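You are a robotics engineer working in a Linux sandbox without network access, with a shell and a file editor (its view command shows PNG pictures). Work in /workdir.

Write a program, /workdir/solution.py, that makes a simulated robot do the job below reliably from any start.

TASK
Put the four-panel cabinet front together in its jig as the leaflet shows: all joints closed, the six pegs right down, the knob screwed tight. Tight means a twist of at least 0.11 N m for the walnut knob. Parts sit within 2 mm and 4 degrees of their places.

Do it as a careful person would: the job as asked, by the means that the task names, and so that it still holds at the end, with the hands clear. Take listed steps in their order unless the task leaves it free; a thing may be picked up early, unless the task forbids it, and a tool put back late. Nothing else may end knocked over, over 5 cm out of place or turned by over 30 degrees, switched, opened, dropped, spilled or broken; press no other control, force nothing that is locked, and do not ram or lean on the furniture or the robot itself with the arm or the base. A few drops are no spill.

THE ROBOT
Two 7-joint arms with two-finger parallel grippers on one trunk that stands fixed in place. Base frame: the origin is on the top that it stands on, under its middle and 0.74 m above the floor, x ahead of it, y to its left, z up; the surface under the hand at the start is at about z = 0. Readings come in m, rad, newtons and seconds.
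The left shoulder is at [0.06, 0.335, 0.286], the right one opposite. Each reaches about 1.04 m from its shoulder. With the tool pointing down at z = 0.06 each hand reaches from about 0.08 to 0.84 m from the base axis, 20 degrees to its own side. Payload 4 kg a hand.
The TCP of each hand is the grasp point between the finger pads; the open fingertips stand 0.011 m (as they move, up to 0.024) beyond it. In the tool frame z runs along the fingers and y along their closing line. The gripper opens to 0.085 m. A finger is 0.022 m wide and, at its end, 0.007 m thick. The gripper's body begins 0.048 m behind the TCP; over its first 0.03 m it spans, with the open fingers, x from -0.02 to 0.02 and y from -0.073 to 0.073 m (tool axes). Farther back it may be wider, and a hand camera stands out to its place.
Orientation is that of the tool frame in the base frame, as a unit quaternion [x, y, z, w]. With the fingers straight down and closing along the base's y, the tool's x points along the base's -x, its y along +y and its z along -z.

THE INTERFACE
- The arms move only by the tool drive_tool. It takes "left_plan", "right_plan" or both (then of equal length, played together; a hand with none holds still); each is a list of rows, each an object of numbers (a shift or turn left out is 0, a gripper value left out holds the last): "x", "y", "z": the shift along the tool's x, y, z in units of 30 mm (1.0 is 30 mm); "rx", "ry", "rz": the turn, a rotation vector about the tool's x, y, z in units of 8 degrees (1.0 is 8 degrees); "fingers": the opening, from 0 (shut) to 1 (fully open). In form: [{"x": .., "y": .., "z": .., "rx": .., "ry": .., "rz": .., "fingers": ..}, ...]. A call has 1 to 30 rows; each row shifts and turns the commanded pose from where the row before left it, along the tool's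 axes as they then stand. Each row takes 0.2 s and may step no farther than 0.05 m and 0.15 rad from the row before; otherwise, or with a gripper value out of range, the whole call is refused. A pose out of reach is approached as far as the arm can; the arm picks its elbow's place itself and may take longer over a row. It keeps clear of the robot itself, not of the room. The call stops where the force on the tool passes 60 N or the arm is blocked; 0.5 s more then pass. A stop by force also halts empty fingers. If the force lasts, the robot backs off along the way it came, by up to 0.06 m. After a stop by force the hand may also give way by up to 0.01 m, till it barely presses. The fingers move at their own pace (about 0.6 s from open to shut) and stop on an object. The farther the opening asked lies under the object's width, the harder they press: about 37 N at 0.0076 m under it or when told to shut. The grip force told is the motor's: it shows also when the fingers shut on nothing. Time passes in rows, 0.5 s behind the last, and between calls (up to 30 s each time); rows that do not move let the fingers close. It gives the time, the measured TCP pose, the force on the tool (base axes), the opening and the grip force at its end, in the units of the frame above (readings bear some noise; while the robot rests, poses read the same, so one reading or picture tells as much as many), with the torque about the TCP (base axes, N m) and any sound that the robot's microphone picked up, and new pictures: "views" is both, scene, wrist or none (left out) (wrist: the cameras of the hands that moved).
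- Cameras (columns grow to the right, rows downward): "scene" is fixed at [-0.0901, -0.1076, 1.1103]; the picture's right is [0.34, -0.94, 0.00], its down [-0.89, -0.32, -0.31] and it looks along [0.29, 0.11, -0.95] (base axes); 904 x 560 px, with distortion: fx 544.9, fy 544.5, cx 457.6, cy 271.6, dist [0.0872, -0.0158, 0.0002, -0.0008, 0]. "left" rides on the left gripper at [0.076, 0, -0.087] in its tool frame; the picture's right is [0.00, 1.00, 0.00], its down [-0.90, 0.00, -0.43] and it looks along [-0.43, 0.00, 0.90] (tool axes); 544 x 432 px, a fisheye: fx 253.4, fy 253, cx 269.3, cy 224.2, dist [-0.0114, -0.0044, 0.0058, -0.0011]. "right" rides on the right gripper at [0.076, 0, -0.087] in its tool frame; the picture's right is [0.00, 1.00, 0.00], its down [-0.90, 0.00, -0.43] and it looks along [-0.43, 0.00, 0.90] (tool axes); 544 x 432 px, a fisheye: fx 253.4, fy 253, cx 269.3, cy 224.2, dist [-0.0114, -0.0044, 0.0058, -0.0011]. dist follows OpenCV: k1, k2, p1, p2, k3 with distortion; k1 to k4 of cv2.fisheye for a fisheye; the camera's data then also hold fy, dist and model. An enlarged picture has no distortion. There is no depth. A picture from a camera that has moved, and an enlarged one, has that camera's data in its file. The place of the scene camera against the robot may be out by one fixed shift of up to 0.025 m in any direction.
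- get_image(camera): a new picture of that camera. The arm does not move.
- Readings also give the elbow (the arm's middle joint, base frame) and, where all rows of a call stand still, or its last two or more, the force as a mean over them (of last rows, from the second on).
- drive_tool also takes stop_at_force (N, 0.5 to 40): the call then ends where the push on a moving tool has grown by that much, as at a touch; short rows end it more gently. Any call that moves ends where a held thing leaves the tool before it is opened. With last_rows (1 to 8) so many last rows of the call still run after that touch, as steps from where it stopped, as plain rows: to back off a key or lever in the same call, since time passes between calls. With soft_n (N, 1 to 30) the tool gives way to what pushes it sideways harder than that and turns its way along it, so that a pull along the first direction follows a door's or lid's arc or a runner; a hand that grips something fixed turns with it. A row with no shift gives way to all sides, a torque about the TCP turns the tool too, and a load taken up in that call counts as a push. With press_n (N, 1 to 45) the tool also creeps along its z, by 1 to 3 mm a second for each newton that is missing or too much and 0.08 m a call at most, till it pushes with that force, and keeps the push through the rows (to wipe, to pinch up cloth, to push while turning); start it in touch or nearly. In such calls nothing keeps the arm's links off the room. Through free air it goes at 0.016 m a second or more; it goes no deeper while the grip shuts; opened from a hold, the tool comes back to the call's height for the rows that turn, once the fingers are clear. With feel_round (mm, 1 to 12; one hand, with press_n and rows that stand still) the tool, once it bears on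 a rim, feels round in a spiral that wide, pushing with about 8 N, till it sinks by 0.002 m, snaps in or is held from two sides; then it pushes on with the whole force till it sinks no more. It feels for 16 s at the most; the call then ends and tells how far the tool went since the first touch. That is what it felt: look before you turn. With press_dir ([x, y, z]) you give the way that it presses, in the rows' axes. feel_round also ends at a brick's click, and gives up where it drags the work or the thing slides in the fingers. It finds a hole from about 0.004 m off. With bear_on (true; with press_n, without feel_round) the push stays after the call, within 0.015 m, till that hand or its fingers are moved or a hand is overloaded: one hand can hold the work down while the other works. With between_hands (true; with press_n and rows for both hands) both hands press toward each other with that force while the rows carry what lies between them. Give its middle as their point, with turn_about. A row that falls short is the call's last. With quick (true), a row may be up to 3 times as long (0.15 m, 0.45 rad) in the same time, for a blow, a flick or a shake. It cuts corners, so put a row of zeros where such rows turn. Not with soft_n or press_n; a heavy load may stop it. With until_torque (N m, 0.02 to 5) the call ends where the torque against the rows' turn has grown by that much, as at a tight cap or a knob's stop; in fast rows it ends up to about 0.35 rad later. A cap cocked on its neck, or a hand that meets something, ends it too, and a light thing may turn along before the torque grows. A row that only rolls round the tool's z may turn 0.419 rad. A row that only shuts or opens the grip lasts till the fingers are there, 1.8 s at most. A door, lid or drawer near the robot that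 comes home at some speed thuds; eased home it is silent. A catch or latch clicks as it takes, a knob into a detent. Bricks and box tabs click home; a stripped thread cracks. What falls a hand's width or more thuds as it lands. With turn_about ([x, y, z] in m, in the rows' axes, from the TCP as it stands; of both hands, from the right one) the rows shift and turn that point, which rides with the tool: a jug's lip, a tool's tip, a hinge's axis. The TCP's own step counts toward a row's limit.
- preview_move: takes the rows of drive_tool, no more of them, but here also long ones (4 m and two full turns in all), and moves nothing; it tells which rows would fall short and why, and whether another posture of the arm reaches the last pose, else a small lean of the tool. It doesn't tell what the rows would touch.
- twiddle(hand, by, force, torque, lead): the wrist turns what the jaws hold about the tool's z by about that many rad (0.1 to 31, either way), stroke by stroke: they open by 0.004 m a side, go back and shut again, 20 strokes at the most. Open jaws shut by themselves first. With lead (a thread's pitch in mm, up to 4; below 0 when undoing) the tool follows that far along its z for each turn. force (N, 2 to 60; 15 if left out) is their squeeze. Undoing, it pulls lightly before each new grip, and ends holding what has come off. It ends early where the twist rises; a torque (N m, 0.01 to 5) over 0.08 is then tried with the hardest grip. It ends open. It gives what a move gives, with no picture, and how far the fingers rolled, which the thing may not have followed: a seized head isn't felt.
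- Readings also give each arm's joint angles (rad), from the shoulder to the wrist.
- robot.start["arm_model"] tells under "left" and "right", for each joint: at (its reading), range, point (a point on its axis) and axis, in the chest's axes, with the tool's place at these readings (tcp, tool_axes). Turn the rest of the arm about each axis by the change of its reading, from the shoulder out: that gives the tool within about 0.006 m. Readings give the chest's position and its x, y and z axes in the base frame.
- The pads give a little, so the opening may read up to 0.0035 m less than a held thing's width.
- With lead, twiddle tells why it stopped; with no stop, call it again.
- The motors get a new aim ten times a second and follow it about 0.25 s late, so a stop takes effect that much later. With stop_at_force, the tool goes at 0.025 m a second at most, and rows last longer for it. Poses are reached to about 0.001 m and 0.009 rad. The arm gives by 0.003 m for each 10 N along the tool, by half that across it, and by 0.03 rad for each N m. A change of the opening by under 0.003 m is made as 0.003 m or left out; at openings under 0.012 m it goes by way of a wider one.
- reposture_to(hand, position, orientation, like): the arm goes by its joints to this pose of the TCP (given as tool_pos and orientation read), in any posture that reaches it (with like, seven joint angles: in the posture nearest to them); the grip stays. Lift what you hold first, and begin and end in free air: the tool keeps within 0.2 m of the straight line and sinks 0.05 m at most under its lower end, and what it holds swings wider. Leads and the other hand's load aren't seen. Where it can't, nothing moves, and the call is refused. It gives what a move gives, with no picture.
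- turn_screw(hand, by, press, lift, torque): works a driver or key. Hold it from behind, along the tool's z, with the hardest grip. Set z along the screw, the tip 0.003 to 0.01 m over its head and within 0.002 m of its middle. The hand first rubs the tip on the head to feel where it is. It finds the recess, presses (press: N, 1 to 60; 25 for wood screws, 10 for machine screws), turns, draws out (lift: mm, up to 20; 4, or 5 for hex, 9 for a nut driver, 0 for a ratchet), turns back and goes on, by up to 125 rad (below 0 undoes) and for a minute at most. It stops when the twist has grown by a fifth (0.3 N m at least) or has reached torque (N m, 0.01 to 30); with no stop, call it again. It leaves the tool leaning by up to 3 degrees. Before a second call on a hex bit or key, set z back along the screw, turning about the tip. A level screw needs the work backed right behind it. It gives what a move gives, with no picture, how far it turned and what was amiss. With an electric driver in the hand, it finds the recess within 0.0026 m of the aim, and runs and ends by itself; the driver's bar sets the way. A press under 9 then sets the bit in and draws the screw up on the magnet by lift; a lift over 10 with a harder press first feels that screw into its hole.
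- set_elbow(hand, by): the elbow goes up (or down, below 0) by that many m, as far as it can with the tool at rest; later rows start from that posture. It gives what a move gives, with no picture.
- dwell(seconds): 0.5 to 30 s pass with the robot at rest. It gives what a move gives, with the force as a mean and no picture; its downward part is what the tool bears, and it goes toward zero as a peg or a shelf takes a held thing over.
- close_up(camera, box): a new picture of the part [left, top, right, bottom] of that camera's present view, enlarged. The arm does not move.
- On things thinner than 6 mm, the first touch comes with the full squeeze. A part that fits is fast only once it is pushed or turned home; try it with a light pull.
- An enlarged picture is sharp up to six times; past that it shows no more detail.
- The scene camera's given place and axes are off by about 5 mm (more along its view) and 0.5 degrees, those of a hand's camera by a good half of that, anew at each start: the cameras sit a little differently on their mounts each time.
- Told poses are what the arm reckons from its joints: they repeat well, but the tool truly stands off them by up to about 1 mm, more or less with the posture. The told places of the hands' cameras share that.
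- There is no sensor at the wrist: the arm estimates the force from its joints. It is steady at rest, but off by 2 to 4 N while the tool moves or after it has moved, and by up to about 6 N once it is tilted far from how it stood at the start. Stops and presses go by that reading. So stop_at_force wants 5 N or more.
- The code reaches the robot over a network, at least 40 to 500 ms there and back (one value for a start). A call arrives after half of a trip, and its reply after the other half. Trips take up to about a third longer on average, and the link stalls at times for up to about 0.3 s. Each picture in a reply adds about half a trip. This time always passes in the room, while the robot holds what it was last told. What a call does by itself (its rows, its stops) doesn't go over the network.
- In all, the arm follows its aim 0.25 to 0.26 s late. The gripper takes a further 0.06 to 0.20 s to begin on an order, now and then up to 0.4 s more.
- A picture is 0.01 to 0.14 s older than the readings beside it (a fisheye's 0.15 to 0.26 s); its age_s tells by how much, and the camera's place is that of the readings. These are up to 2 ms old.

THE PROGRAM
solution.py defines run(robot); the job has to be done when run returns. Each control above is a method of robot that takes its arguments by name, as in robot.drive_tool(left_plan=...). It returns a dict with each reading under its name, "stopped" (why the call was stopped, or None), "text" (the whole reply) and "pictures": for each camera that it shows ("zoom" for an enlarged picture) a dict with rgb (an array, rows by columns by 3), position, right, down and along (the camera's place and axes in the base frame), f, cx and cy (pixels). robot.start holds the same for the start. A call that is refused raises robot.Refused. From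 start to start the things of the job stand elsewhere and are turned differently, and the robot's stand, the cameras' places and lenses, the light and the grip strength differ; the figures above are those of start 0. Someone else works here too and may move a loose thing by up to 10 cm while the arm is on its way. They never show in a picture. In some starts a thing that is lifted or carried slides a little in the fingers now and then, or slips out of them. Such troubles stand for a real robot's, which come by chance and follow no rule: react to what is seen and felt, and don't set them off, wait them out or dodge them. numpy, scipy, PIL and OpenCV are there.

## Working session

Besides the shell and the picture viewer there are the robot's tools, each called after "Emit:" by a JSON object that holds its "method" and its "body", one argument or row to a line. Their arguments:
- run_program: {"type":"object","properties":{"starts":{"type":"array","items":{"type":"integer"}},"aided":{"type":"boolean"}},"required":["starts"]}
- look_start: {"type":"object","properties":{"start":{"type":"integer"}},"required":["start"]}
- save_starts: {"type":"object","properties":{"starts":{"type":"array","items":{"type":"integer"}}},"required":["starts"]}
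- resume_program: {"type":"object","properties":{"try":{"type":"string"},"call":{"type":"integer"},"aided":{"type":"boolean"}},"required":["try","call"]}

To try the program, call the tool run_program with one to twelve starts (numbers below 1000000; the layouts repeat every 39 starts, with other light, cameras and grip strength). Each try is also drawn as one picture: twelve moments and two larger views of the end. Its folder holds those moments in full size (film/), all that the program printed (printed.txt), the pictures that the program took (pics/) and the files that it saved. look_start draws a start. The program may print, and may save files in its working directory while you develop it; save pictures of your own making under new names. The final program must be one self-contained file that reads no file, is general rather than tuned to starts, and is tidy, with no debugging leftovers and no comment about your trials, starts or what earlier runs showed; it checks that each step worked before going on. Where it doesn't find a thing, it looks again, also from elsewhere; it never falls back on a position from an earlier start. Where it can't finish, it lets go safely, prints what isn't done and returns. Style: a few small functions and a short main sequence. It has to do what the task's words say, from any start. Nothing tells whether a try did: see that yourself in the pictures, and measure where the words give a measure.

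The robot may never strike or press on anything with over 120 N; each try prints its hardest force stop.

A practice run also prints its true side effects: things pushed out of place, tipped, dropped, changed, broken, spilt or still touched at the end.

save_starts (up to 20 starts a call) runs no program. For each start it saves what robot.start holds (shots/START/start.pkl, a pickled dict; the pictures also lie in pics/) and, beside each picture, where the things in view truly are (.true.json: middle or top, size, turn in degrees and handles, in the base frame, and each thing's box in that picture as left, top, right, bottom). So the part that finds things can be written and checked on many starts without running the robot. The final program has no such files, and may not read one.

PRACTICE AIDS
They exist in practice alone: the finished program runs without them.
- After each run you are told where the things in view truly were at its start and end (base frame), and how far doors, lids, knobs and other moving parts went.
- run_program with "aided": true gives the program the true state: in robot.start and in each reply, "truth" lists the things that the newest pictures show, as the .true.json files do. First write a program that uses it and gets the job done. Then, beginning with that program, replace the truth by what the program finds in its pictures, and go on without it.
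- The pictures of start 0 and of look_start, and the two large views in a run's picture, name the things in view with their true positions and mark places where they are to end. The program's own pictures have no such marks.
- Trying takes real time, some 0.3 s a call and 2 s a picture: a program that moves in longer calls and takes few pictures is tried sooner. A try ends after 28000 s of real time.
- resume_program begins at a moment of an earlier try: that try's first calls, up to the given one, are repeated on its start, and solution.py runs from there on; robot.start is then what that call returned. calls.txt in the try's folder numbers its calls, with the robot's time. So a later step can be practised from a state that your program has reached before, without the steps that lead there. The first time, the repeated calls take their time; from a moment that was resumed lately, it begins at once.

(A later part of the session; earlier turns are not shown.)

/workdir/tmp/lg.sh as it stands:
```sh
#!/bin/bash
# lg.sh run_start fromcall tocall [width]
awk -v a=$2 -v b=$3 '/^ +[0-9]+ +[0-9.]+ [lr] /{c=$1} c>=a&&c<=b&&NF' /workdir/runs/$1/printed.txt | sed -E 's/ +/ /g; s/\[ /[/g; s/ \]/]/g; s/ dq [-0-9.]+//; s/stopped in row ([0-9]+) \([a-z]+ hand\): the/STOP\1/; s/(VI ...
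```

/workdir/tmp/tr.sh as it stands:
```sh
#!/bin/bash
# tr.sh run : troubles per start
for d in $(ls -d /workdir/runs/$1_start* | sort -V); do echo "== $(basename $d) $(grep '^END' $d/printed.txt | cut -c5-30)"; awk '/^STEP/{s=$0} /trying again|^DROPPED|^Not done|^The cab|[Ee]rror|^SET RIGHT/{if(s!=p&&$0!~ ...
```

Emit:
{"method": "run_program", "body": {
  "starts": [201,206,211,216,221,226,231,236,241,246,251,256],
  "aided": true
}}

```text
start 201: the program ran to its end; ended at 1260 s after 574 calls; force stops 0; side effects: none; picture: runs/020_start201/film.png
truly, at the start (base frame, m): plain stile middle [0.361, 0.236, 0.01], turned 9.0 degrees; knob stile middle [0.295, 0.329, 0.014], turned 2.0 degrees; end rail middle [0.251, 0.504, 0.01], turned 102.0 degrees; double-grooved rail middle [0.552, 0.403, 0.01], turned 162.0 degrees; end rail middle [0.222, 0.421, 0.01], turned -74.0 degrees; muntin bar middle [0.404, -0.258, 0.01], turned -86.0 degrees; raised panel middle [0.343, -0.246, 0.01], turned -92.0 degrees; raised panel middle [0.166, -0.248, 0.01], turned -119.0 degrees; muntin bar middle [0.597, -0.394, 0.01], turned -111.0 degrees; raised panel middle [0.337, -0.356, 0.01], turned -90.0 degrees; raised panel middle [0.205, -0.393, 0.01], turned -94.0 degrees; draw peg middle [0.455, -0.213, 0.029], turned -90.0 degrees; draw peg middle [0.455, -0.248, 0.029], turned -90.0 degrees; draw peg middle [0.455, -0.283, 0.029], turned -90.0 degrees; draw peg middle [0.455, -0.318, 0.029], turned -90.0 degrees; draw peg middle [0.455, -0.353, 0.029], turned -90.0 degrees
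truly, at the end (base frame, m): plain stile middle [0.422, 0.002, 0.022], turned -90.0 degrees; knob stile middle [0.285, 0.002, 0.026], turned 90.0 degrees; end rail middle [0.354, 0.116, 0.022], turned -90.0 degrees; double-grooved rail middle [0.353, 0.002, 0.022], turned 90.0 degrees; end rail middle [0.353, -0.112, 0.022], turned 90.0 degrees; muntin bar middle [0.353, 0.058, 0.022], turned 90.0 degrees; raised panel middle [0.384, 0.058, 0.022], turned -90.0 degrees; raised panel middle [0.321, 0.058, 0.022], turned -90.0 degrees; muntin bar middle [0.353, -0.055, 0.022], turned 90.0 degrees; raised panel middle [0.384, -0.055, 0.022], turned 90.0 degrees; raised panel middle [0.321, -0.055, 0.022], turned -90.0 degrees; draw peg middle [0.417, -0.112, 0.035], turned -103.0 degrees; draw peg middle [0.416, 0.002, 0.035], turned -56.0 degrees; draw peg middle [0.416, 0.116, 0.035], turned -34.0 degrees; draw peg middle [0.291, 0.116, 0.035], turned -34.0 degrees; draw peg middle [0.291, 0.002, 0.035], turned -32.0 degrees

start 206: the program ran to its end; ended at 1245 s after 555 calls; force stops 0; side effects: none; picture: runs/020_start206/film.png
truly, at the start (base frame, m): plain stile middle [0.373, 0.3, 0.01], turned 0.0 degrees; knob stile middle [0.358, 0.38, 0.014], turned -2.0 degrees; end rail middle [0.303, 0.442, 0.01], turned -90.0 degrees; double-grooved rail middle [0.532, 0.486, 0.01], turned 50.0 degrees; end rail middle [0.239, 0.542, 0.01], turned 141.0 degrees; muntin bar middle [0.492, 0.005, 0.01], turned -70.0 degrees; raised panel middle [0.331, -0.137, 0.01], turned -87.0 degrees; raised panel middle [0.122, -0.057, 0.01], turned -82.0 degrees; muntin bar middle [0.381, -0.412, 0.01], turned 174.0 degrees; raised panel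 middle [0.348, -0.262, 0.01], turned -75.0 degrees; raised panel middle [0.122, -0.181, 0.01], turned -94.0 degrees; draw peg middle [0.441, -0.097, 0.029], turned -86.0 degrees; draw peg middle [0.444, -0.132, 0.029], turned -86.0 degrees; draw peg middle [0.446, -0.167, 0.029], turned -86.0 degrees; draw peg middle [0.448, -0.202, 0.029], turned -86.0 degrees; draw peg middle [0.451, -0.237, 0.029], turned -86.0 degrees
truly, at the end (base frame, m): plain stile middle [0.383, 0.102, 0.022], turned -90.0 degrees; knob stile middle [0.245, 0.102, 0.026], turned 90.0 degrees; end rail middle [0.314, 0.216, 0.022], turned -90.0 degrees; double-grooved rail middle [0.314, 0.102, 0.022], turned 90.0 degrees; end rail middle [0.314, -0.012, 0.022], turned 90.0 degrees; muntin bar middle [0.313, 0.159, 0.022], turned -90.0 degrees; raised panel middle [0.344, 0.045, 0.022], turned -90.0 degrees; raised panel middle [0.344, 0.159, 0.022], turned -90.0 degrees; muntin bar middle [0.313, 0.045, 0.022], turned -90.0 degrees; raised panel middle [0.281, 0.159, 0.022], turned 90.0 degrees; raised panel middle [0.281, 0.045, 0.022], turned -90.0 degrees; draw peg middle [0.377, -0.012, 0.035], turned -56.0 degrees; draw peg middle [0.377, 0.102, 0.035], turned -57.0 degrees; draw peg middle [0.377, 0.216, 0.035], turned -57.0 degrees; draw peg middle [0.251, 0.216, 0.035], turned -34.0 degrees; draw peg middle [0.25, 0.102, 0.035], turned -35.0 degrees

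start 211: the program ran to its end; ended at 1344 s after 565 calls; force stops 0; side effects: none; picture: runs/020_start211/film.png
truly, at the start (base frame, m): plain stile middle [0.374, 0.014, 0.01], turned -2.0 degrees; knob stile middle [0.372, 0.19, 0.014], turned -103.0 degrees; end rail middle [0.129, -0.061, 0.01], turned 126.0 degrees; double-grooved rail middle [0.607, 0.173, 0.01], turned 130.0 degrees; end rail middle [0.167, 0.2, 0.01], turned 103.0 degrees; muntin bar middle [0.22, -0.649, 0.01], turned -10.0 degrees; raised panel middle [0.331, -0.443, 0.01], turned -80.0 degrees; raised panel middle [0.173, -0.42, 0.01], turned -119.0 degrees; muntin bar middle [0.575, -0.489, 0.01], turned 55.0 degrees; raised panel middle [0.337, -0.563, 0.01], turned -90.0 degrees; raised panel middle [0.232, -0.548, 0.01], turned -90.0 degrees; draw peg middle [0.452, -0.443, 0.029], turned -102.0 degrees; draw peg middle [0.444, -0.477, 0.029], turned -102.0 degrees; draw peg middle [0.436, -0.511, 0.029], turned -102.0 degrees; draw peg middle [0.429, -0.545, 0.029], turned -102.0 degrees; draw peg middle [0.421, -0.58, 0.029], turned -102.0 degrees
truly, at the end (base frame, m): plain stile middle [0.422, -0.198, 0.022], turned -90.0 degrees; knob stile middle [0.285, -0.198, 0.026], turned 90.0 degrees; end rail middle [0.353, -0.084, 0.022], turned -90.0 degrees; double-grooved rail middle [0.353, -0.198, 0.022], turned 90.0 degrees; end rail middle [0.353, -0.312, 0.022], turned 90.0 degrees; muntin bar middle [0.353, -0.141, 0.022], turned 90.0 degrees; raised panel middle [0.321, -0.141, 0.022], turned 90.0 degrees; raised panel middle [0.321, -0.255, 0.022], turned -90.0 degrees; muntin bar middle [0.353, -0.255, 0.022], turned -90.0 degrees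; raised panel middle [0.384, -0.255, 0.022], turned -90.0 degrees; raised panel middle [0.384, -0.141, 0.022], turned 90.0 degrees; draw peg middle [0.417, -0.312, 0.035], turned -101.0 degrees; draw peg middle [0.416, -0.198, 0.035], turned -56.0 degrees; draw peg middle [0.416, -0.084, 0.035], turned -56.0 degrees; draw peg middle [0.291, -0.084, 0.035], turned -11.0 degrees; draw peg middle [0.29, -0.198, 0.035], turned -33.0 degrees

start 216: the program ran to its end; ended at 1197 s after 510 calls; force stops 0; side effects: none; picture: runs/020_start216/film.png
truly, at the start (base frame, m): plain stile middle [0.314, 0.262, 0.01], turned 2.0 degrees; knob stile middle [0.512, 0.407, 0.014], turned 6.0 degrees; end rail middle [0.252, 0.366, 0.01], turned 102.0 degrees; double-grooved rail middle [0.632, 0.296, 0.01], turned 64.0 degrees; end rail middle [0.27, 0.489, 0.01], turned 93.0 degrees; muntin bar middle [0.403, -0.242, 0.01], turned -97.0 degrees; raised panel middle [0.342, -0.235, 0.01], turned -90.0 degrees; raised panel middle [0.126, -0.181, 0.01], turned -86.0 degrees; muntin bar middle [0.199, -0.442, 0.01], turned 83.0 degrees; raised panel middle [0.378, -0.352, 0.01], turned -88.0 degrees; raised panel middle [0.289, -0.419, 0.01], turned -107.0 degrees; draw peg middle [0.482, -0.212, 0.029], turned -96.0 degrees; draw peg middle [0.479, -0.247, 0.029], turned -96.0 degrees; draw peg middle [0.475, -0.281, 0.029], turned -96.0 degrees; draw peg middle [0.472, -0.316, 0.029], turned -96.0 degrees; draw peg middle [0.468, -0.351, 0.029], turned -96.0 degrees
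truly, at the end (base frame, m): plain stile middle [0.381, 0.001, 0.022], turned -92.0 degrees; knob stile middle [0.243, 0.004, 0.026], turned 88.0 degrees; end rail middle [0.308, -0.112, 0.022], turned 89.0 degrees; double-grooved rail middle [0.312, 0.002, 0.022], turned 89.0 degrees; end rail middle [0.317, 0.116, 0.022], turned -91.0 degrees; muntin bar middle [0.313, 0.059, 0.022], turned -92.0 degrees; raised panel middle [0.345, 0.059, 0.022], turned -92.0 degrees; raised panel middle [0.282, 0.06, 0.022], turned -92.0 degrees; muntin bar middle [0.309, -0.055, 0.022], turned -92.0 degrees; raised panel middle [0.341, -0.055, 0.022], turned 88.0 degrees; raised panel middle [0.278, -0.054, 0.022], turned -92.0 degrees; draw peg middle [0.372, -0.113, 0.035], turned -81.0 degrees; draw peg middle [0.376, 0.001, 0.035], turned -81.0 degrees; draw peg middle [0.38, 0.115, 0.035], turned -36.0 degrees; draw peg middle [0.253, 0.117, 0.035], turned -13.0 degrees; draw peg middle [0.248, 0.003, 0.035], turned -12.0 degrees

start 221: the program ran to its end; ended at 1592 s after 789 calls; force stops 0; side effects: none; picture: runs/020_start221/film.png
truly, at the start (base frame, m): plain stile middle [0.119, 0.175, 0.01], turned 11.0 degrees; knob stile middle [0.319, 0.286, 0.014], turned -2.0 degrees; end rail middle [0.175, 0.417, 0.01], turned -83.0 degrees; double-grooved rail middle [0.53, 0.424, 0.01], turned -56.0 degrees; end rail middle [0.259, 0.353, 0.01], turned 97.0 degrees; muntin bar middle [0.599, -0.355, 0.01], turned 54.0 degrees; raised panel middle [0.371, -0.234, 0.01], turned -90.0 degrees; raised panel middle [0.121, -0.106, 0.01], turned -124.0 degrees; muntin bar middle [0.266, -0.421, 0.01], turned -53.0 degrees; raised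 panel middle [0.368, -0.36, 0.01], turned -89.0 degrees; raised panel middle [0.191, -0.263, 0.01], turned -122.0 degrees; draw peg middle [0.456, -0.199, 0.029], turned -86.0 degrees; draw peg middle [0.458, -0.234, 0.029], turned -86.0 degrees; draw peg middle [0.46, -0.269, 0.029], turned -86.0 degrees; draw peg middle [0.462, -0.304, 0.029], turned -86.0 degrees; draw peg middle [0.465, -0.339, 0.029], turned -86.0 degrees
truly, at the end (base frame, m): plain stile middle [0.422, 0.002, 0.022], turned -90.0 degrees; knob stile middle [0.284, 0.002, 0.026], turned 90.0 degrees; end rail middle [0.353, -0.112, 0.022], turned 90.0 degrees; double-grooved rail middle [0.353, 0.002, 0.022], turned -90.0 degrees; end rail middle [0.353, 0.116, 0.022], turned -90.0 degrees; muntin bar middle [0.354, -0.055, 0.022], turned 91.0 degrees; raised panel middle [0.386, 0.059, 0.022], turned -90.0 degrees; raised panel middle [0.322, 0.059, 0.022], turned -89.0 degrees; muntin bar middle [0.354, 0.059, 0.022], turned 90.0 degrees; raised panel middle [0.386, -0.055, 0.022], turned 90.0 degrees; raised panel middle [0.321, -0.055, 0.022], turned -90.0 degrees; draw peg middle [0.417, -0.112, 0.035], turned -58.0 degrees; draw peg middle [0.416, 0.001, 0.035], turned -34.0 degrees; draw peg middle [0.417, 0.116, 0.035], turned -31.0 degrees; draw peg middle [0.29, 0.116, 0.035], turned -34.0 degrees; draw peg middle [0.29, 0.002, 0.035], turned -31.0 degrees

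start 226: the program ran to its end; ended at 648 s after 286 calls; force stops 0; side effects: none; picture: runs/020_start226/film.png
truly, at the start (base frame, m): plain stile middle [0.373, 0.314, 0.01], turned 4.0 degrees; knob stile middle [0.169, 0.421, 0.014], turned 176.0 degrees; end rail middle [0.168, 0.178, 0.01], turned 15.0 degrees; double-grooved rail middle [0.487, 0.438, 0.01], turned 41.0 degrees; end rail middle [0.244, 0.548, 0.01], turned -148.0 degrees; muntin bar middle [0.568, -0.274, 0.01], turned 58.0 degrees; raised panel middle [0.355, -0.13, 0.01], turned -89.0 degrees; raised panel middle [0.15, -0.119, 0.01], turned -118.0 degrees; muntin bar middle [0.416, -0.403, 0.01], turned 9.0 degrees; raised panel middle [0.376, -0.262, 0.01], turned -80.0 degrees; raised panel middle [0.271, -0.259, 0.01], turned -71.0 degrees; draw peg middle [0.449, -0.104, 0.029], turned -81.0 degrees; draw peg middle [0.454, -0.139, 0.029], turned -81.0 degrees; draw peg middle [0.46, -0.174, 0.029], turned -81.0 degrees; draw peg middle [0.465, -0.208, 0.029], turned -81.0 degrees; draw peg middle [0.47, -0.243, 0.029], turned -81.0 degrees
truly, at the end (base frame, m): plain stile middle [0.422, 0.102, 0.022], turned -90.0 degrees; knob stile middle [0.169, 0.421, 0.014], turned 176.0 degrees; end rail middle [0.353, -0.012, 0.022], turned 90.0 degrees; double-grooved rail middle [0.353, 0.102, 0.022], turned 90.0 degrees; end rail middle [0.353, 0.216, 0.022], turned -90.0 degrees; muntin bar middle [0.406, -0.076, 0.01], turned 4.0 degrees; raised panel middle [0.386, 0.159, 0.022], turned -90.0 degrees; raised panel middle [0.386, 0.045, 0.022], turned -90.0 degrees; muntin bar middle [0.354, 0.159, 0.022], turned 90.0 degrees; raised panel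 middle [0.376, -0.262, 0.01], turned -80.0 degrees; raised panel middle [0.271, -0.259, 0.01], turned -71.0 degrees; draw peg middle [0.449, -0.104, 0.029], turned -81.0 degrees; draw peg middle [0.454, -0.139, 0.029], turned -81.0 degrees; draw peg middle [0.46, -0.174, 0.029], turned -81.0 degrees; draw peg middle [0.465, -0.208, 0.029], turned -81.0 degrees; draw peg middle [0.47, -0.243, 0.029], turned -81.0 degrees

start 231: the program ran to its end; ended at 1577 s after 772 calls; force stops 0; side effects: none; picture: runs/020_start231/film.png
truly, at the start (base frame, m): plain stile middle [0.151, 0.227, 0.01], turned -1.0 degrees; knob stile middle [0.506, 0.097, 0.014], turned -85.0 degrees; end rail middle [0.198, 0.455, 0.01], turned 80.0 degrees; double-grooved rail middle [0.519, 0.421, 0.01], turned -175.0 degrees; end rail middle [0.381, 0.259, 0.01], turned 117.0 degrees; muntin bar middle [0.215, -0.441, 0.01], turned 172.0 degrees; raised panel middle [0.348, -0.253, 0.01], turned -95.0 degrees; raised panel middle [0.166, -0.168, 0.01], turned -64.0 degrees; muntin bar middle [0.454, -0.434, 0.01], turned -124.0 degrees; raised panel middle [0.354, -0.366, 0.01], turned -92.0 degrees; raised panel middle [0.152, -0.359, 0.01], turned -94.0 degrees; draw peg middle [0.505, -0.131, 0.029], turned -111.0 degrees; draw peg middle [0.492, -0.163, 0.029], turned -111.0 degrees; draw peg middle [0.479, -0.196, 0.029], turned -111.0 degrees; draw peg middle [0.466, -0.229, 0.029], turned -111.0 degrees; draw peg middle [0.454, -0.261, 0.029], turned -111.0 degrees
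truly, at the end (base frame, m): plain stile middle [0.422, 0.001, 0.022], turned -90.0 degrees; knob stile middle [0.285, 0.002, 0.026], turned 90.0 degrees; end rail middle [0.353, -0.112, 0.022], turned 90.0 degrees; double-grooved rail middle [0.353, 0.002, 0.022], turned 90.0 degrees; end rail middle [0.354, 0.116, 0.022], turned -90.0 degrees; muntin bar middle [0.353, -0.055, 0.022], turned -90.0 degrees; raised panel middle [0.385, 0.059, 0.022], turned -91.0 degrees; raised panel middle [0.322, 0.059, 0.022], turned -91.0 degrees; muntin bar middle [0.353, 0.059, 0.022], turned -91.0 degrees; raised panel middle [0.384, -0.055, 0.022], turned 90.0 degrees; raised panel middle [0.321, -0.054, 0.022], turned -90.0 degrees; draw peg middle [0.416, -0.113, 0.035], turned -124.0 degrees; draw peg middle [0.416, 0.001, 0.035], turned -91.0 degrees; draw peg middle [0.416, 0.115, 0.035], turned 167.0 degrees; draw peg middle [0.291, 0.116, 0.035], turned -58.0 degrees; draw peg middle [0.29, 0.002, 0.035], turned -56.0 degrees

start 236: the program ran to its end; ended at 529 s after 265 calls; force stops 0; side effects: none; picture: runs/020_start236/film.png
truly, at the start (base frame, m): plain stile middle [0.187, 0.136, 0.01], turned -163.0 degrees; knob stile middle [0.504, 0.203, 0.014], turned -179.0 degrees; end rail middle [0.485, 0.326, 0.01], turned -152.0 degrees; double-grooved rail middle [0.426, 0.141, 0.01], turned -99.0 degrees; end rail middle [0.251, 0.321, 0.01], turned -12.0 degrees; muntin bar middle [0.487, -0.605, 0.01], turned -96.0 degrees; raised panel middle [0.326, -0.323, 0.01], turned -87.0 degrees; raised panel middle [0.207, -0.34, 0.01], turned -68.0 degrees; muntin bar middle [0.22, -0.562, 0.01], turned 24.0 degrees; raised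 panel middle [0.333, -0.455, 0.01], turned -87.0 degrees; raised panel middle [0.228, -0.466, 0.01], turned -98.0 degrees; draw peg middle [0.409, -0.329, 0.029], turned -90.0 degrees; draw peg middle [0.409, -0.364, 0.029], turned -90.0 degrees; draw peg middle [0.409, -0.399, 0.029], turned -90.0 degrees; draw peg middle [0.409, -0.434, 0.029], turned -90.0 degrees; draw peg middle [0.409, -0.469, 0.029], turned -90.0 degrees
truly, at the end (base frame, m): plain stile middle [0.422, -0.099, 0.022], turned -90.0 degrees; knob stile middle [0.504, 0.203, 0.014], turned -179.0 degrees; end rail middle [0.353, 0.015, 0.022], turned -90.0 degrees; double-grooved rail middle [0.353, -0.098, 0.022], turned -90.0 degrees; end rail middle [0.175, 0.368, 0.01], turned -11.0 degrees; muntin bar middle [0.487, -0.605, 0.01], turned -96.0 degrees; raised panel middle [0.326, -0.323, 0.01], turned -87.0 degrees; raised panel middle [0.207, -0.34, 0.01], turned -68.0 degrees; muntin bar middle [0.22, -0.562, 0.01], turned 24.0 degrees; raised panel middle [0.333, -0.455, 0.01], turned -87.0 degrees; raised panel middle [0.228, -0.466, 0.01], turned -98.0 degrees; draw peg middle [0.409, -0.329, 0.029], turned -90.0 degrees; draw peg middle [0.409, -0.364, 0.029], turned -90.0 degrees; draw peg middle [0.409, -0.399, 0.029], turned -90.0 degrees; draw peg middle [0.409, -0.434, 0.029], turned -90.0 degrees; draw peg middle [0.409, -0.469, 0.029], turned -90.0 degrees

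start 241: the program ran to its end; ended at 1613 s after 680 calls; force stops 0; side effects: none; picture: runs/020_start241/film.png
truly, at the start (base frame, m): plain stile middle [0.391, 0.202, 0.01], turned -1.0 degrees; knob stile middle [0.411, 0.274, 0.014], turned -1.0 degrees; end rail middle [0.178, 0.466, 0.01], turned 103.0 degrees; double-grooved rail middle [0.576, 0.365, 0.01], turned 123.0 degrees; end rail middle [0.442, 0.411, 0.01], turned 178.0 degrees; muntin bar middle [0.12, -0.034, 0.01], turned -11.0 degrees; raised panel middle [0.403, -0.23, 0.01], turned -74.0 degrees; raised panel middle [0.166, -0.248, 0.01], turned -82.0 degrees; muntin bar middle [0.649, -0.345, 0.01], turned -144.0 degrees; raised panel middle [0.357, -0.362, 0.01], turned -100.0 degrees; raised panel middle [0.19, -0.374, 0.01], turned -113.0 degrees; draw peg middle [0.499, -0.117, 0.029], turned -96.0 degrees; draw peg middle [0.495, -0.151, 0.029], turned -96.0 degrees; draw peg middle [0.491, -0.186, 0.029], turned -96.0 degrees; draw peg middle [0.487, -0.221, 0.029], turned -96.0 degrees; draw peg middle [0.484, -0.256, 0.029], turned -96.0 degrees
truly, at the end (base frame, m): plain stile middle [0.422, 0.001, 0.022], turned -90.0 degrees; knob stile middle [0.285, 0.002, 0.026], turned 90.0 degrees; end rail middle [0.353, -0.112, 0.022], turned 90.0 degrees; double-grooved rail middle [0.353, 0.002, 0.022], turned 90.0 degrees; end rail middle [0.354, 0.116, 0.022], turned -90.0 degrees; muntin bar middle [0.353, 0.059, 0.022], turned 89.0 degrees; raised panel middle [0.384, -0.055, 0.022], turned 90.0 degrees; raised panel middle [0.321, 0.059, 0.022], turned -90.0 degrees; muntin bar middle [0.353, -0.055, 0.022], turned -90.0 degrees; raised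 panel middle [0.385, 0.059, 0.022], turned -91.0 degrees; raised panel middle [0.321, -0.054, 0.022], turned -90.0 degrees; draw peg middle [0.417, -0.112, 0.035], turned -99.0 degrees; draw peg middle [0.416, 0.001, 0.035], turned -90.0 degrees; draw peg middle [0.416, 0.115, 0.035], turned -57.0 degrees; draw peg middle [0.291, 0.116, 0.035], turned -57.0 degrees; draw peg middle [0.291, 0.002, 0.035], turned -56.0 degrees

start 246: the program ran to its end; ended at 960 s after 485 calls; force stops 0; side effects: none; picture: runs/020_start246/film.png
truly, at the start (base frame, m): plain stile middle [0.416, 0.304, 0.01], turned -10.0 degrees; knob stile middle [0.341, 0.376, 0.014], turned -1.0 degrees; end rail middle [0.182, 0.479, 0.01], turned -92.0 degrees; double-grooved rail middle [0.649, 0.348, 0.01], turned 169.0 degrees; end rail middle [0.341, 0.5, 0.01], turned -154.0 degrees; muntin bar middle [0.21, -0.401, 0.01], turned -125.0 degrees; raised panel middle [0.351, -0.134, 0.01], turned -92.0 degrees; raised panel middle [0.184, -0.148, 0.01], turned -89.0 degrees; muntin bar middle [0.539, -0.354, 0.01], turned -53.0 degrees; raised panel middle [0.345, -0.253, 0.01], turned -86.0 degrees; raised panel middle [0.197, -0.271, 0.01], turned -117.0 degrees; draw peg middle [0.431, -0.091, 0.029], turned -92.0 degrees; draw peg middle [0.43, -0.126, 0.029], turned -92.0 degrees; draw peg middle [0.428, -0.161, 0.029], turned -92.0 degrees; draw peg middle [0.427, -0.196, 0.029], turned -92.0 degrees; draw peg middle [0.426, -0.231, 0.029], turned -92.0 degrees
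truly, at the end (base frame, m): plain stile middle [0.422, 0.103, 0.022], turned -90.0 degrees; knob stile middle [0.341, 0.377, 0.014], turned -1.0 degrees; end rail middle [0.353, -0.012, 0.022], turned 90.0 degrees; double-grooved rail middle [0.164, 0.144, 0.013], turned 90.0 degrees; end rail middle [0.353, 0.217, 0.022], turned -90.0 degrees; muntin bar middle [0.21, -0.401, 0.01], turned -125.0 degrees; raised panel middle [0.386, 0.045, 0.022], turned -90.0 degrees; raised panel middle [0.385, 0.16, 0.022], turned -91.0 degrees; muntin bar middle [0.417, 0.048, 0.043], turned 57.0 degrees; raised panel middle [0.345, -0.253, 0.01], turned -86.0 degrees; raised panel middle [0.197, -0.271, 0.01], turned -117.0 degrees; draw peg middle [0.431, -0.091, 0.029], turned -92.0 degrees; draw peg middle [0.43, -0.126, 0.029], turned -92.0 degrees; draw peg middle [0.428, -0.161, 0.029], turned -92.0 degrees; draw peg middle [0.427, -0.196, 0.029], turned -92.0 degrees; draw peg middle [0.426, -0.231, 0.029], turned -92.0 degrees

start 251: the program ran to its end; ended at 1160 s after 545 calls; force stops 0; side effects: none; picture: runs/020_start251/film.png
truly, at the start (base frame, m): plain stile middle [0.434, 0.296, 0.01], turned 2.0 degrees; knob stile middle [0.387, 0.404, 0.014], turned 8.0 degrees; end rail middle [0.339, 0.611, 0.01], turned 140.0 degrees; double-grooved rail middle [0.64, 0.423, 0.01], turned -45.0 degrees; end rail middle [0.298, 0.489, 0.01], turned 75.0 degrees; muntin bar middle [0.083, -0.193, 0.01], turned 124.0 degrees; raised panel middle [0.402, -0.15, 0.01], turned -93.0 degrees; raised panel middle [0.15, -0.041, 0.01], turned -69.0 degrees; muntin bar middle [0.42, -0.272, 0.01], turned -86.0 degrees; raised panel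 middle [0.326, -0.273, 0.01], turned -87.0 degrees; raised panel middle [0.188, -0.177, 0.01], turned -88.0 degrees; draw peg middle [0.471, -0.091, 0.029], turned -88.0 degrees; draw peg middle [0.473, -0.126, 0.029], turned -88.0 degrees; draw peg middle [0.474, -0.161, 0.029], turned -88.0 degrees; draw peg middle [0.475, -0.196, 0.029], turned -88.0 degrees; draw peg middle [0.476, -0.231, 0.029], turned -88.0 degrees
truly, at the end (base frame, m): plain stile middle [0.422, 0.102, 0.022], turned -90.0 degrees; knob stile middle [0.285, 0.101, 0.026], turned 90.0 degrees; end rail middle [0.353, -0.012, 0.022], turned 90.0 degrees; double-grooved rail middle [0.354, 0.102, 0.022], turned -90.0 degrees; end rail middle [0.354, 0.215, 0.022], turned -90.0 degrees; muntin bar middle [0.354, 0.158, 0.022], turned -91.0 degrees; raised panel middle [0.322, 0.158, 0.022], turned -90.0 degrees; raised panel middle [0.385, 0.158, 0.022], turned -91.0 degrees; muntin bar middle [0.353, 0.045, 0.022], turned -90.0 degrees; raised panel middle [0.321, 0.045, 0.022], turned -90.0 degrees; raised panel middle [0.384, 0.045, 0.022], turned -90.0 degrees; draw peg middle [0.417, -0.012, 0.035], turned -58.0 degrees; draw peg middle [0.416, 0.102, 0.035], turned -58.0 degrees; draw peg middle [0.417, 0.215, 0.035], turned -56.0 degrees; draw peg middle [0.291, 0.216, 0.035], turned -57.0 degrees; draw peg middle [0.291, 0.101, 0.035], turned -31.0 degrees

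start 256: the program ran to its end; ended at 148 s after 73 calls; force stops 0; side effects: none; picture: runs/020_start256/film.png
truly, at the start (base frame, m): plain stile middle [0.506, -0.213, 0.01], turned -88.0 degrees; knob stile middle [0.115, 0.063, 0.014], turned -83.0 degrees; end rail middle [0.308, 0.059, 0.01], turned -79.0 degrees; double-grooved rail middle [0.339, 0.237, 0.01], turned 0.0 degrees; end rail middle [0.234, 0.28, 0.01], turned -30.0 degrees; muntin bar middle [0.398, -0.425, 0.01], turned -95.0 degrees; raised panel middle [0.33, -0.423, 0.01], turned -94.0 degrees; raised panel middle [0.214, -0.447, 0.01], turned -111.0 degrees; muntin bar middle [0.47, -0.685, 0.01], turned -131.0 degrees; raised panel middle [0.39, -0.566, 0.01], turned -98.0 degrees; raised panel middle [0.284, -0.58, 0.01], turned -114.0 degrees; draw peg middle [0.472, -0.409, 0.029], turned -86.0 degrees; draw peg middle [0.475, -0.444, 0.029], turned -86.0 degrees; draw peg middle [0.477, -0.479, 0.029], turned -86.0 degrees; draw peg middle [0.48, -0.514, 0.029], turned -86.0 degrees; draw peg middle [0.483, -0.548, 0.029], turned -86.0 degrees
truly, at the end (base frame, m): plain stile middle [0.518, -0.211, 0.01], turned -91.0 degrees; knob stile middle [0.115, 0.063, 0.014], turned -83.0 degrees; end rail middle [0.308, 0.059, 0.01], turned -79.0 degrees; double-grooved rail middle [0.339, 0.237, 0.01], turned 0.0 degrees; end rail middle [0.234, 0.28, 0.01], turned -30.0 degrees; muntin bar middle [0.398, -0.425, 0.01], turned -95.0 degrees; raised panel middle [0.33, -0.423, 0.01], turned -94.0 degrees; raised panel middle [0.214, -0.447, 0.01], turned -111.0 degrees; muntin bar middle [0.47, -0.685, 0.01], turned -131.0 degrees; raised panel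 middle [0.39, -0.566, 0.01], turned -98.0 degrees; raised panel middle [0.284, -0.58, 0.01], turned -114.0 degrees; draw peg middle [0.472, -0.409, 0.029], turned -86.0 degrees; draw peg middle [0.475, -0.444, 0.029], turned -86.0 degrees; draw peg middle [0.477, -0.479, 0.029], turned -86.0 degrees; draw peg middle [0.48, -0.514, 0.029], turned -86.0 degrees; draw peg middle [0.483, -0.548, 0.029], turned -86.0 degrees
```

```bash
cd /workdir; tmp/tr.sh 020 | grep -v 'slipped out of the fingers$' | sed 's/ call / /; s/ clock [0-9.]*//' | awk '{printf "%s%s", ($0~/^==|^ \[/?"\n":" |"), $0}' | sed -E 's/ +/ /g' | cut -c1-420
```

```text
== 020_start201 calls 574 cpu
 [install 85 middle rail 0]
 [install 116 end rail 114]
 [install 222 muntin 57] | DROPPED ON PURPOSE muntin [305.1 16.1 150.8] | SET RIGHT muntin
 [install 348 panel -57] | DROPPED ON PURPOSE panel [ 213.3 -255.4 204.1]
 [screw_knob 516] | DROPPED ON PURPOSE knob [ 339.9 -184.1 146.6] | SET RIGHT knob | The cabinet front is together.
== 020_start206 calls 555 cpu
 [install 104 end rail 114] | the end rail was not between the fingers
 [drive_peg 345] | DROPPED ON PURPOSE peg [445.1 30.5 179.3]
 [screw_knob 450] | DROPPED ON PURPOSE knob [238.3 139.7 165.4] |x2 SET RIGHT knob
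 [close_up_joints 547 knob stile 0] | the knob stile or something else was in the way of the fingers |x10 no hand can get at the stile | Not done, because no hand can get at the stile. Not fitted: nothing.
== 020_start211 calls 565 cpu
 [install 45 plain stile 0] | DROPPED ON PURPOSE stile [ 391.3 -145.8 152.1]
 [install 131 end rail 114] | DROPPED ON PURPOSE rail [240.3 -61.1 156.8] | the rail is not where it was seen | SET RIGHT rail
 [install 232 panel -57] | the panel was not between the fingers
 [screw_knob 522] | DROPPED ON PURPOSE knob [ 486.2 -520.4 164.2] | The cabinet front is together.
== 020_start216 calls 510 cpu
 [screw_knob 437] | DROPPED ON PURPOSE knob [226.4 38.5 165. ] | SET RIGHT knob
 [close_up_joints 501 knob stile 0] | the knob stile or something else was in the way of the fingers |x10 no hand can get at the stile | Not done, because no hand can get at the stile. Not fitted: nothing.
== 020_start221 calls 789 cpu
 [screw_knob 438] | DROPPED ON PURPOSE knob [298.4 47. 180.2] | the knob was not between the fingers | the fallen knob was not between the fingers | the knob had to be drawn clear |x2 the knob was not between the fingers | the fallen knob was not between the fingers | the knob had to be drawn clear |x2 the knob was not between the fingers | the fallen knob was not between the fingers | Not done, because the knob had 
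== 020_start226 calls 286 cpu 
 [install 121 end rail -114] | DROPPED ON PURPOSE rail [257.2 53.2 158.2] |x2 SET RIGHT rail
 [install 272 muntin -57] | DROPPED ON PURPOSE muntin [420.9 -41.8 149.7] |x10 no hand can get at the muntin | Not done, because no hand can get at the muntin. Not fitted: knob stile, muntin, panel, panel, knob, peg, peg,
== 020_start231 calls 772 cpu
 [install 106 end rail 114]
 [install 207 muntin 57] | DROPPED ON PURPOSE muntin [398.7 -71.3 148.9] |x2 SET RIGHT muntin
 [install 294 muntin -57]
 [install 357 panel -57] | the panel had to be drawn clear
 [install 394 knob stile 0] | DROPPED ON PURPOSE stile [373.5 61.7 147.9] |x2 SET RIGHT stile
 [drive_peg 534] | DROPPED ON PURPOSE peg [ 486.8 -120.1 176.9]
 [drive_peg 613] | a peg did not go right down |x2 the peg was not between the fingers
 [screw_knob 691] | DROPPED ON PURPOSE knob [ 433.9 -165.8 167.7] |x2 SET RIGHT knob | The cabinet front is together.
== 020_start236 calls 265 cpu 
 [install 86 middle rail 0] | DROPPED ON PURPOSE rail [350.5 -54.9 156.1]
 [install 137 end rail -114] | the end rail was not between the fingers |x10 the left arm has no clear way | Not done, because the left arm has no clear way. Not fitted: knob stile, end rail, muntin, muntin, panel, pane
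== 020_start241 calls 680 cpu
 [install 88 middle rail 0] | DROPPED ON PURPOSE rail [497.6 188.4 130.9]
 [install 120 end rail 114] | SET RIGHT rail
 [install 321 panel -57] | DROPPED ON PURPOSE panel [ 282.5 -136.1 124.6] | SET RIGHT panel
 [screw_knob 516] | DROPPED ON PURPOSE knob [219.5 39.2 165.4] | the fallen knob had to be drawn clear | SET RIGHT knob |x2 SET RIGHT knob | The cabinet front is together.
== 020_start246 calls 485 cpu 
 [install 106 end rail 114] | DROPPED ON PURPOSE rail [345.1 326.6 141.8]
 [install 213 muntin 57] | DROPPED ON PURPOSE muntin [401.4 55.4 150.7] | the muntin had to be drawn clear | the muntin or something else was in the way of the fingers |x2 the muntin was not between the fingers |x2 the muntin had to be drawn clear |x2 the muntin was not between the fingers | the muntin had to be drawn clear | the muntin was not between the fingers | Not done, because the muntin was not between the fi
== 020_start251 calls 545 cpu
 [install 192 muntin 57] | DROPPED ON PURPOSE muntin [188.4 -77.4 152.4] | SET RIGHT muntin | the muntin was not between the fingers | SET RIGHT muntin
 [install 332 panel -57] | DROPPED ON PURPOSE panel [264.8 20.8 146.3]
 [screw_knob 502] | DROPPED ON PURPOSE knob [ 453.8 -343.9 152.3] | The cabinet front is together.
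== 020_start256 calls 73 cpu 3
 [install 46 plain stile 0] |x10 no hand can get at the stile | Not done, because no hand can get at the stile. Not fitted: plain stile, knob stile, middle rail, end rail, en
```

```bash
cd /workdir; tmp/lg.sh 020_start256 46 73 165 | head -50; grep -l 'start22\b' /dev/null; ls runs | grep -E 'start(22|61|100)$'
```

```text
 47 87.6 r move travel n 7 to [430.8 -222. 173.] err [-0.3 0.6 0.2] [2. -0. 2.] w 85.3 F [0.4 -0.5 0.3] 
 VIEW 23 look_at
 MEASURE v23 stile True moved [-1.04 9.76] 0.5 jig [194.73 -14.72] 92.5 | plain stile off [-0.04 0.76] -179.5 z [0.0, 0.02] tilt 0
 49 91.7 r move travel n12 to [51. 24.9 173.] err [-1.01 0.1 -0.4] [4. 1. -2.] w 85.3 F [1. 0.5 0.8] 
 VIEW 24 look_at
 MEASURE v24 stile True moved [-2.44 1.25] 0.8 jig [-196.56 261.92] 96.8 | knob stile off [-0.44 1.25] 179.8 z [0.0, 0.028] tilt 0
 51 94.4 r move travel n 9 to [169.1 154.9 103.] err [-0.3 0.03 -0.5] [-4. 1. -1.] w 85.3 F [0.9 -0.4 -0.4] 
 VIEW 25 look_at
 MEASURE v25 rail True moved [1.71 0.04] -1.6 jig [29.66 434.62] 90.4 | double-grooved rail off [1.71 0.04] 0.4 z [0.0, 0.02] tilt 0
BAND 0.6114433
 53 100.3 r move park n24 to [380. -617.6 400.] err [0.3 0.6 0.2] [-4. -1. 0.] w 85.3 F [0.5 0.7 -0.8] 
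 54 104.9 l move travel n20 to [510.7 314.5 103.] err [-0.91 -0.81 -1.1] [-1. -1. -1.] w 85.3 F [-1. -0.1 0.2] 
 VIEW 26 look_at
 MEASURE v26 rail True moved [-2.7 -0.02] 0.0 jig [26.96 434.6] 90.4 | double-grooved rail off [-0.99 0.02] 0.4 z [0.0, 0.02] tilt 0
BAND 1.0767531
 56 108.5 l move travel n12 to [349.9 226.3 103.] err [0.74 0.31 1.1] [4. 2. 0.] w 85.3 F [-0.1 -0.1 -0.4] 
 VIEW 27 look_at
 MEASURE v27 rail True moved [-1.38 -1.22] -1.2 jig [-3.51 256.37] 10.8 | end rail off [-0.38 -0.22] -0.2 z [0.0, 0.02] tilt 0
BAND 0.025917053
 58 123.0 l REPOSTURE [-0.17 0.44 -0.66 2.22 0.47 0.62 2.31] -> [-0.77 0.28 0. 2.38 -0. 0.48 -2.37] got [-0.73 0.28 0.05 2.38 -0.04 0.48 -2.33] 
 59 123.9 l move travel n 1 to [248. 511.2 103.] err [-0.08 -0.22 0.3] [0. -4. 0.] w 85.3 F [-0.8 -1.3 -0.8] 
 VIEW 28 look_at
 MEASURE v28 rail True moved [-0.18 -0.26] 0.2 jig [-77.22 476.36] 60.1 | end rail off [-0.18 -1.26] 0.2 z [0.0, 0.02] tilt 0
BAND -0.05338478
 61 128.9 l move park n20 to [380. 560. 400.] err [1.5 0.1 -0.7] [-1. 8. -2.] w 85.3 F [-0.7 -0.9 -0.9] 
 62 133.1 r move travel n18 to [506. -212.2 126.7] err [-0.16 1.34 -0.] [-2. 4. 1.] w 85.3 F [0.5 0.6 0.5] 
 VIEW 29 check_place
 MEASURE v29 stile plain stile True moved [0.25 0.01] 0.1 jig [194.98 -14.71] 92.6 | plain stile off [0.21 0.77] -179.4 z [0.0, 0.02] tilt 0
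 64 135.0 r come_down take n 2 to [506.2 -212.2 52.7] err [-0.11 0.83 0.1] [-3. -0. -2.] w 42.4 F [-0.5 0.5 0.2] 
 65 136.8 r feel come_down n 6 to [506.2 -212.2 26.7] err [0.19 0.13 0.6] [-3. -0. -2.] w 42.4 F [0.2 1.2 0.7] 
 66 138.3 r fingers 0.0 err [0.29 0.33 0.8] w 32.1 F [0.3 1.2 0.7] 
 67 139.9 r go bring n 5 to [506.2 -212.2 126.7] err [0.29 -0.47 1.8] [-1. -1. -2.] w 0.0 F [-0.4 0. -1.] STOP5 held thing left the tool;
 68 142.1 r let_go clear_han n 4 to [506.4 -212.6 228.5] err [0.11 0.4 0.3] [2. -4. -1.] w 84.8 F [0. 0.7 0.6] 
the plain stile slipped out of the fingers; trying again
 69 145.3 r move travel n13 to [430.3 -212.7 253.] err [0.1 0.1 0.1] [-4. -0. -4.] w 84.8 F [1.3 0.1 -0.1] 
 VIEW 30 look_at
 71 147.9 r move travel n 2 to [442.8 -210. 173.] err [0.3 -0.3 0.] [-2. 4. 0.] w 84.8 F [-0.9 1. 1.3] 
 VIEW 31 look_at
 MEASURE v31 stile True moved [-0.68 -0.99] -0.5 jig [207.09 -13.47] 89.4 | plain stile off [0.32 0.01] -179.5 z [0.0, 0.02] tilt 0
FACE [1.53 1.48 1.89]
 VIEW 32 look_at
 MEASURE v32 stile True moved [0. 0.] 0.0 jig [207.09 -13.47] 89.4 | plain stile off [0.32 0.01] -179.5 z [0.0, 0.02] tilt 0
no hand can get at the stile; trying again
no hand can get at the stile; trying again
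no hand can get at the stile; trying again
no hand can get at the stile; trying again
no hand can get at the stile; trying again
no hand can get at the stile; trying again
no hand can get at the stile; trying again
no hand can get at the stile; trying again
012_start22
013_start22
```

```bash
cd /workdir; tmp/lg.sh 020_start236 137 265 165 | grep -v 'looks$' | grep -vE ' (travel|park) n' | head -50
```

```text
 VIEW 41 check_place
 MEASURE v41 rail end rail True moved [0. -0.92] 0.0 jig [-60.78 419.49] -102.2 | end rail off [0.6 -0.37] 179.7 z [0.0, 0.02] tilt 0
 142 275.0 r come_down take n 2 to [251.6 320.6 61.2] err [-1.2 -0.03 -0.9] [-3. 3. -1.] w 41.6 F [-0.6 0.3 0.9] 
 143 276.9 r feel come_down n 6 to [251.6 320.6 35.2] err [0.2 -0.23 0.5] [-3. 3. -1.] w 41.6 F [-0.4 1.2 1.1] 
 144 278.6 r fingers 0.0 err [0.2 -0.03 0.9] w 0.0 F [-0.6 1.5 0.7] 
 145 280.8 r let_go clear_han n 4 to [251.6 320.6 135.2] err [1.5 -0.73 1.] [3. 5. -1.] w 85.1 F [0.2 0.5 -0.2] 
the end rail was not between the fingers; trying again
 VIEW 42 look_at
 VIEW 43 look_at
 MEASURE v43 rail True moved [-0.72 2.47] 1.4 jig [-136.13 464.28] 77.5 | end rail off [1.28 0.47] 0.4 z [0.0, 0.02] tilt 0
 152 311.0 l REPOSTURE [-0.13 -0.04 0.13 2.4 0.01 0.78 -2.37] -> [-2.03 -0.04 0. 2.41 0. 0.78 0.99] got [-1.79 -0.06 0.24 2.41 0.02 0.78 0.97] 
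 VIEW 44 look_at
 MEASURE v44 rail True moved [-1.97 1.17] -0.2 jig [-138.09 465.45] 77.3 | end rail off [-0.68 1.64] 0.3 z [0.0, 0.02] tilt 0
BAND 0.01201582
 VIEW 45 check_place
 MEASURE v45 rail end rail True moved [0.97 0.4] 0.3 jig [-137.13 465.85] -102.4 | end rail off [0.29 2.04] -179.4 z [0.0, 0.02] tilt 0
 157 320.2 l come_down take n 2 to [187.4 422. 53.] err [0.3 -0.4 -0.05] [-2. -6. 1.] w 42.3 F [-3.8 2.9 2.7] 
 158 322.1 l feel come_down n 6 to [187.4 422. 27.] err [0. -0.6 0.05] [1. 2. 1.] w 42.3 F [-0.5 2.3 3.6] 
 159 323.3 l fingers 0.0 err [0.3 0.1 0.45] w 31.8 F [-1.4 1.8 2.9] 
 160 325.2 l go bring n 5 to [199.9 478.9 98.5] err [0.75 -0.05 0.39] [1. 2. 1.] w 31.8 F [-2.7 -0.8 0.4] 
 161 327.2 l go set_aside n 3 to [200.2 478.9 150.] err [-0.25 -0.13 -0.1] [3. -1. 3.] w 31.8 F [-4.4 1.2 -0.5] 
 163 329.7 l go set_down n 4 to [187.4 422. 49.] err [0.1 -0.4 0.35] [-1. 3. -1.] w 31.8 F [-2. 2.1 0.9] 
 164 331.4 l feel set_down n 5 to [187.4 422. 27.] err [0.3 -0.5 0.35] [-1. 3. -1.] w 31.8 F [-3. 1.4 0.5] 
 165 333.6 l let_go set_down n 4 to [199.9 478.9 98.5] err [-0.05 -0.05 0.59] [-4. 1. 1.] w 85.1 F [-2.1 0.7 0.8] 
the left arm has no clear way; trying again
 VIEW 46 check_place
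 MEASURE v46 rail end rail True moved [0.01 -1.33] 0.0 jig [-137.11 464.51] -102.4 | end rail off [0.3 0.7] 179.6 z [0.0, 0.02] tilt 0
 167 338.9 l come_down take n 2 to [187.4 420.7 53.] err [-0.21 -0.07 -0.25] [-1. 1. 2.] w 42.0 F [-3.3 1.2 0.4] 
 168 340.8 l feel come_down n 6 to [187.4 420.7 27.] err [-0.41 -0.37 -0.05] [-1. 1. 2.] w 42.0 F [-2.5 1.8 0.4] 
 169 342.0 l fingers 0.0 err [-0.41 -0.47 0.05] w 31.8 F [-2.6 1.8 0.8] 
 170 343.9 l go bring n 5 to [200. 477.6 98.5] err [0.24 -0.01 0.39] [-3. -1. 1.] w 31.8 F [-3.4 0.6 1.6] 
 171 345.9 l go set_aside n 3 to [200.1 477.6 150.] err [0.04 0.19 -0.1] [-0. 1. 0.] w 31.8 F [-4.1 0.9 -1.] 
 173 348.5 l go set_down n 4 to [187.4 420.7 49.] err [0.09 -0.07 -0.15] [-2. -0. 3.] w 31.8 F [-1.9 1.2 1.3] 
 174 350.1 l feel set_down n 5 to [187.4 420.7 27.] err [-0.11 -0.37 -0.05] [-2. 2. 0.] w 31.8 F [-1.5 1.4 4.5] 
 175 352.3 l let_go set_down n 4 to [200. 477.6 98.5] err [0.04 -0.21 -0.01] [7. -2. 0.] w 85.1 F [-2.7 0.5 2.6] 
the left arm has no clear way; trying again
 VIEW 47 check_place
 MEASURE v47 rail end rail True moved [0.21 0.26] 0.4 jig [-136.91 464.78] -102.0 | end rail off [0.51 0.97] 180.0 z [0.0, 0.02] tilt 0
 177 358.1 l come_down take n 2 to [187.2 421. 53.] err [-0.43 0.19 -0.15] [-1. 3. -7.] w 42.3 F [-2.4 2.3 1.8] 
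 178 360.1 l feel come_down n 6 to [187.2 421. 27.] err [0.07 -0.11 -0.45] [4. -1. 2.] w 42.3 F [-2.2 3. 1.3] 
 179 361.6 l fingers 0.0 err [0.07 -0.01 -0.25] w 31.8 F [-2. 4. 2.9] 
 180 363.5 l go bring n 5 to [199.4 478. 98.5] err [0.11 0.25 -0.11] [-4. -4. 3.] w 31.8 F [-1.9 0. 0.1] 
 181 365.5 l go set_aside n 3 to [199.4 478.1 150.] err [-0.33 0.35 -0.1] [1. -4. 0.] w 31.8 F [-3.4 2. 0.9] 
 183 368.1 l go set_down n 4 to [187.2 421. 49.] err [-0.73 0.39 -0.55] [1. 2. 1.] w 31.8 F [-3.3 1.5 1.1] 
 184 369.8 l feel set_down n 5 to [187.2 421. 27.] err [-0.03 -0.01 -0.15] [-2. 2. 1.] w 31.8 F [-2.6 2.9 2.1] 
 185 372.0 l let_go set_down n 4 to [199.4 478. 98.5] err [0.21 -0.05 0.59] [2. 3. 2.] w 85.1 F [-2.1 -0.3 1.6] 
the left arm has no clear way; trying again
 VIEW 48 check_place
 MEASURE v48 rail end rail True moved [0.62 0.99] 0.0 jig [-136.29 465.77] -102.0 | end rail off [1.13 1.96] 180.0 z [0.0, 0.02] tilt 0
 187 378.0 l come_down take n 2 to [187.9 422. 53.] err [-0.06 -0.31 0.15] [6. 1. -2.] w 42.3 F [-3.6 0.7 1.4] 
```

```bash
cd /workdir; tmp/lg.sh 020_start206 540 556 175 | head -30; grep -h -m3 'MEASURE' runs/020_start206/printed.txt | cut -c1-150; grep -E 'REAR|TRUE|PUSH' runs/020_start206/printed.txt | tail -6;  grep -E 'TRUE' runs/020_start216/printed.txt | tail -3
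```

```text
 540 1213.5 r let_go screw_kno n 4 to [278.6 159.1 172.] err [0.07 0. 0.3] [-2. -1. -2.] w 85.3 F [1.1 -1.2 -0.6] 
 541 1217.3 r move park n15 to [380. -320. 400.] err [0.4 -0.3 -0.2] [8. 1. 7.] w 85.3 F [0.6 -0.5 1.9] 
 542 1221.4 l move travel n16 to [282. 158.4 203.1] err [-0.63 -0.83 0.17] [-3. 5. -0.] w 85.3 F [0.6 1.2 1.2] 
 VIEW 107 press_down
 544 1223.4 l come_down press_dow n 2 to [282. 158.4 129.1] err [-0.13 0.07 0.77] [-1. 2. 4.] w 0.0 F [1.3 1.3 1.1] 
 545 1225.4 l feel come_down n 6 to [282. 158.4 103.1] err [0.07 0.17 -0.23] [-1. 2. 4.] w 0.0 F [1.7 -0.3 1.1] 
 546 1228.9 l feel press_dow n17 to [282. 158.4 71.1] err [0.07 -0.23 12.97] [-4. 1. 4.] w 0.0 F [0.3 0.5 1.3] STOP14 force on the tool changed
TOP knob -1.026522524054144
 547 1230.9 l let_go press_dow n 4 to [282.2 158.5 184.1] err [-0.88 -0.39 0.6] [9. -5. 0.] w 84.8 F [1.2 0.2 -0.2] 
STEP close_up_joints call 547 clock 1230.9 knob stile 0
 548 1233.3 l move travel n 8 to [248.6 101.9 139.1] err [0.03 -0.58 -0.23] [6. -3. -5.] w 84.8 F [0.8 0.6 0.8] 
 549 1235.0 l come_down push_home n 2 to [248.6 101.9 65.1] err [2.13 -2.58 8.57] [-10. -7. -2.] w 19.2 F [4.2 1.6 24.4] 
 550 1236.3 l feel clear_han n 9 to [250.7 99.3 30.] err [-1.6 -0.4 49.6] [1. -1. 0.] w 0.0 F [1.1 1.7 3.9] STOP2 force on the tool changed 
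 551 1239.6 l let_go clear_han n 4 to [248.5 99.5 179.6] err [-0.57 0.27 -0.89] [1. 4. -0.] w 85.3 F [1.6 0.6 -1.] 
the knob stile or something else was in the way of the fingers; trying again
 552 1241.4 l move travel n 5 to [238.8 167.8 265.] err [-0.87 0.05 -0.1] [-7. -5. 4.] w 85.3 F [0.7 0. -1.1] 
 VIEW 108 look_at
 554 1244.8 l move travel n 4 to [177. 140.1 185.] err [-0.31 0.7 -1.] [4. -1. -5.] w 85.3 F [2.9 -0.4 1.2] 
 VIEW 109 look_at
 MEASURE v109 stile True moved [1.3 0.9] -0.1 jig [-66.87 1.02] 90.0 | knob stile off [-0.7 0.9] -0.1 z [0.012, 0.04] tilt 0
FACE [1.01 0.59 1.05]
solution.py:1365: RuntimeWarning: invalid value encountered in matmul
 return jig @ pose(x, self.y + aside, BOARD, self.yaw + turn)
solution.py:960: RuntimeWarning: invalid value encountered in matmul
 tools = [frame @ hold.grip for frame in frames]
solution.py:955: RuntimeWarning: invalid value encountered in matmul
 return [pose(z=26) @ tool @ pose(z=-74), pose(z=26) @ tool, tool]
no hand can get at the stile; trying again
no hand can get at the stile; trying again
no hand can get at the stile; trying again
  MEASURE v23 peg  True moved [-0.97  1.03] 0.0 jig [ 141.24 -373.98] 94.0 | draw peg off [  1.13 -35.25] -180.0 z [0.008, 0.05] tilt 0
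  MEASURE v23 peg  True moved [-0.78  1.05] 0.0 jig [ 138.97 -339.05] 94.0 | draw peg off [-1.11 -0.32] -180.0 z [0.008, 0.05] tilt 0
  MEASURE v23 peg  True moved [-0.97  1.03] 0.0 jig [ 136.3  -304.15] 94.0 | draw peg off [-0.75 -0.42] -180.0 z [0.008, 0.05] tilt 0
PUSH panel reached -0.34
REAR panel 34.4 0.06 36
   TRUE raised panel [0.32, 0.045, 0.022] -90.0 x-home -0.7
PUSH knob stile reached 1.28
REAR knob stile 56.7 1.7 33
   TRUE knob stile [0.285, 0.102, 0.026] 90.0 x-home 1.3
   TRUE raised panel [0.321, 0.06, 0.022] -91.0 x-home 0.3
   TRUE raised panel [0.319, -0.055, 0.022] -91.0 x-home -1.7
   TRUE knob stile [0.285, 0.002, 0.026] 90.0 x-home 1.3
```

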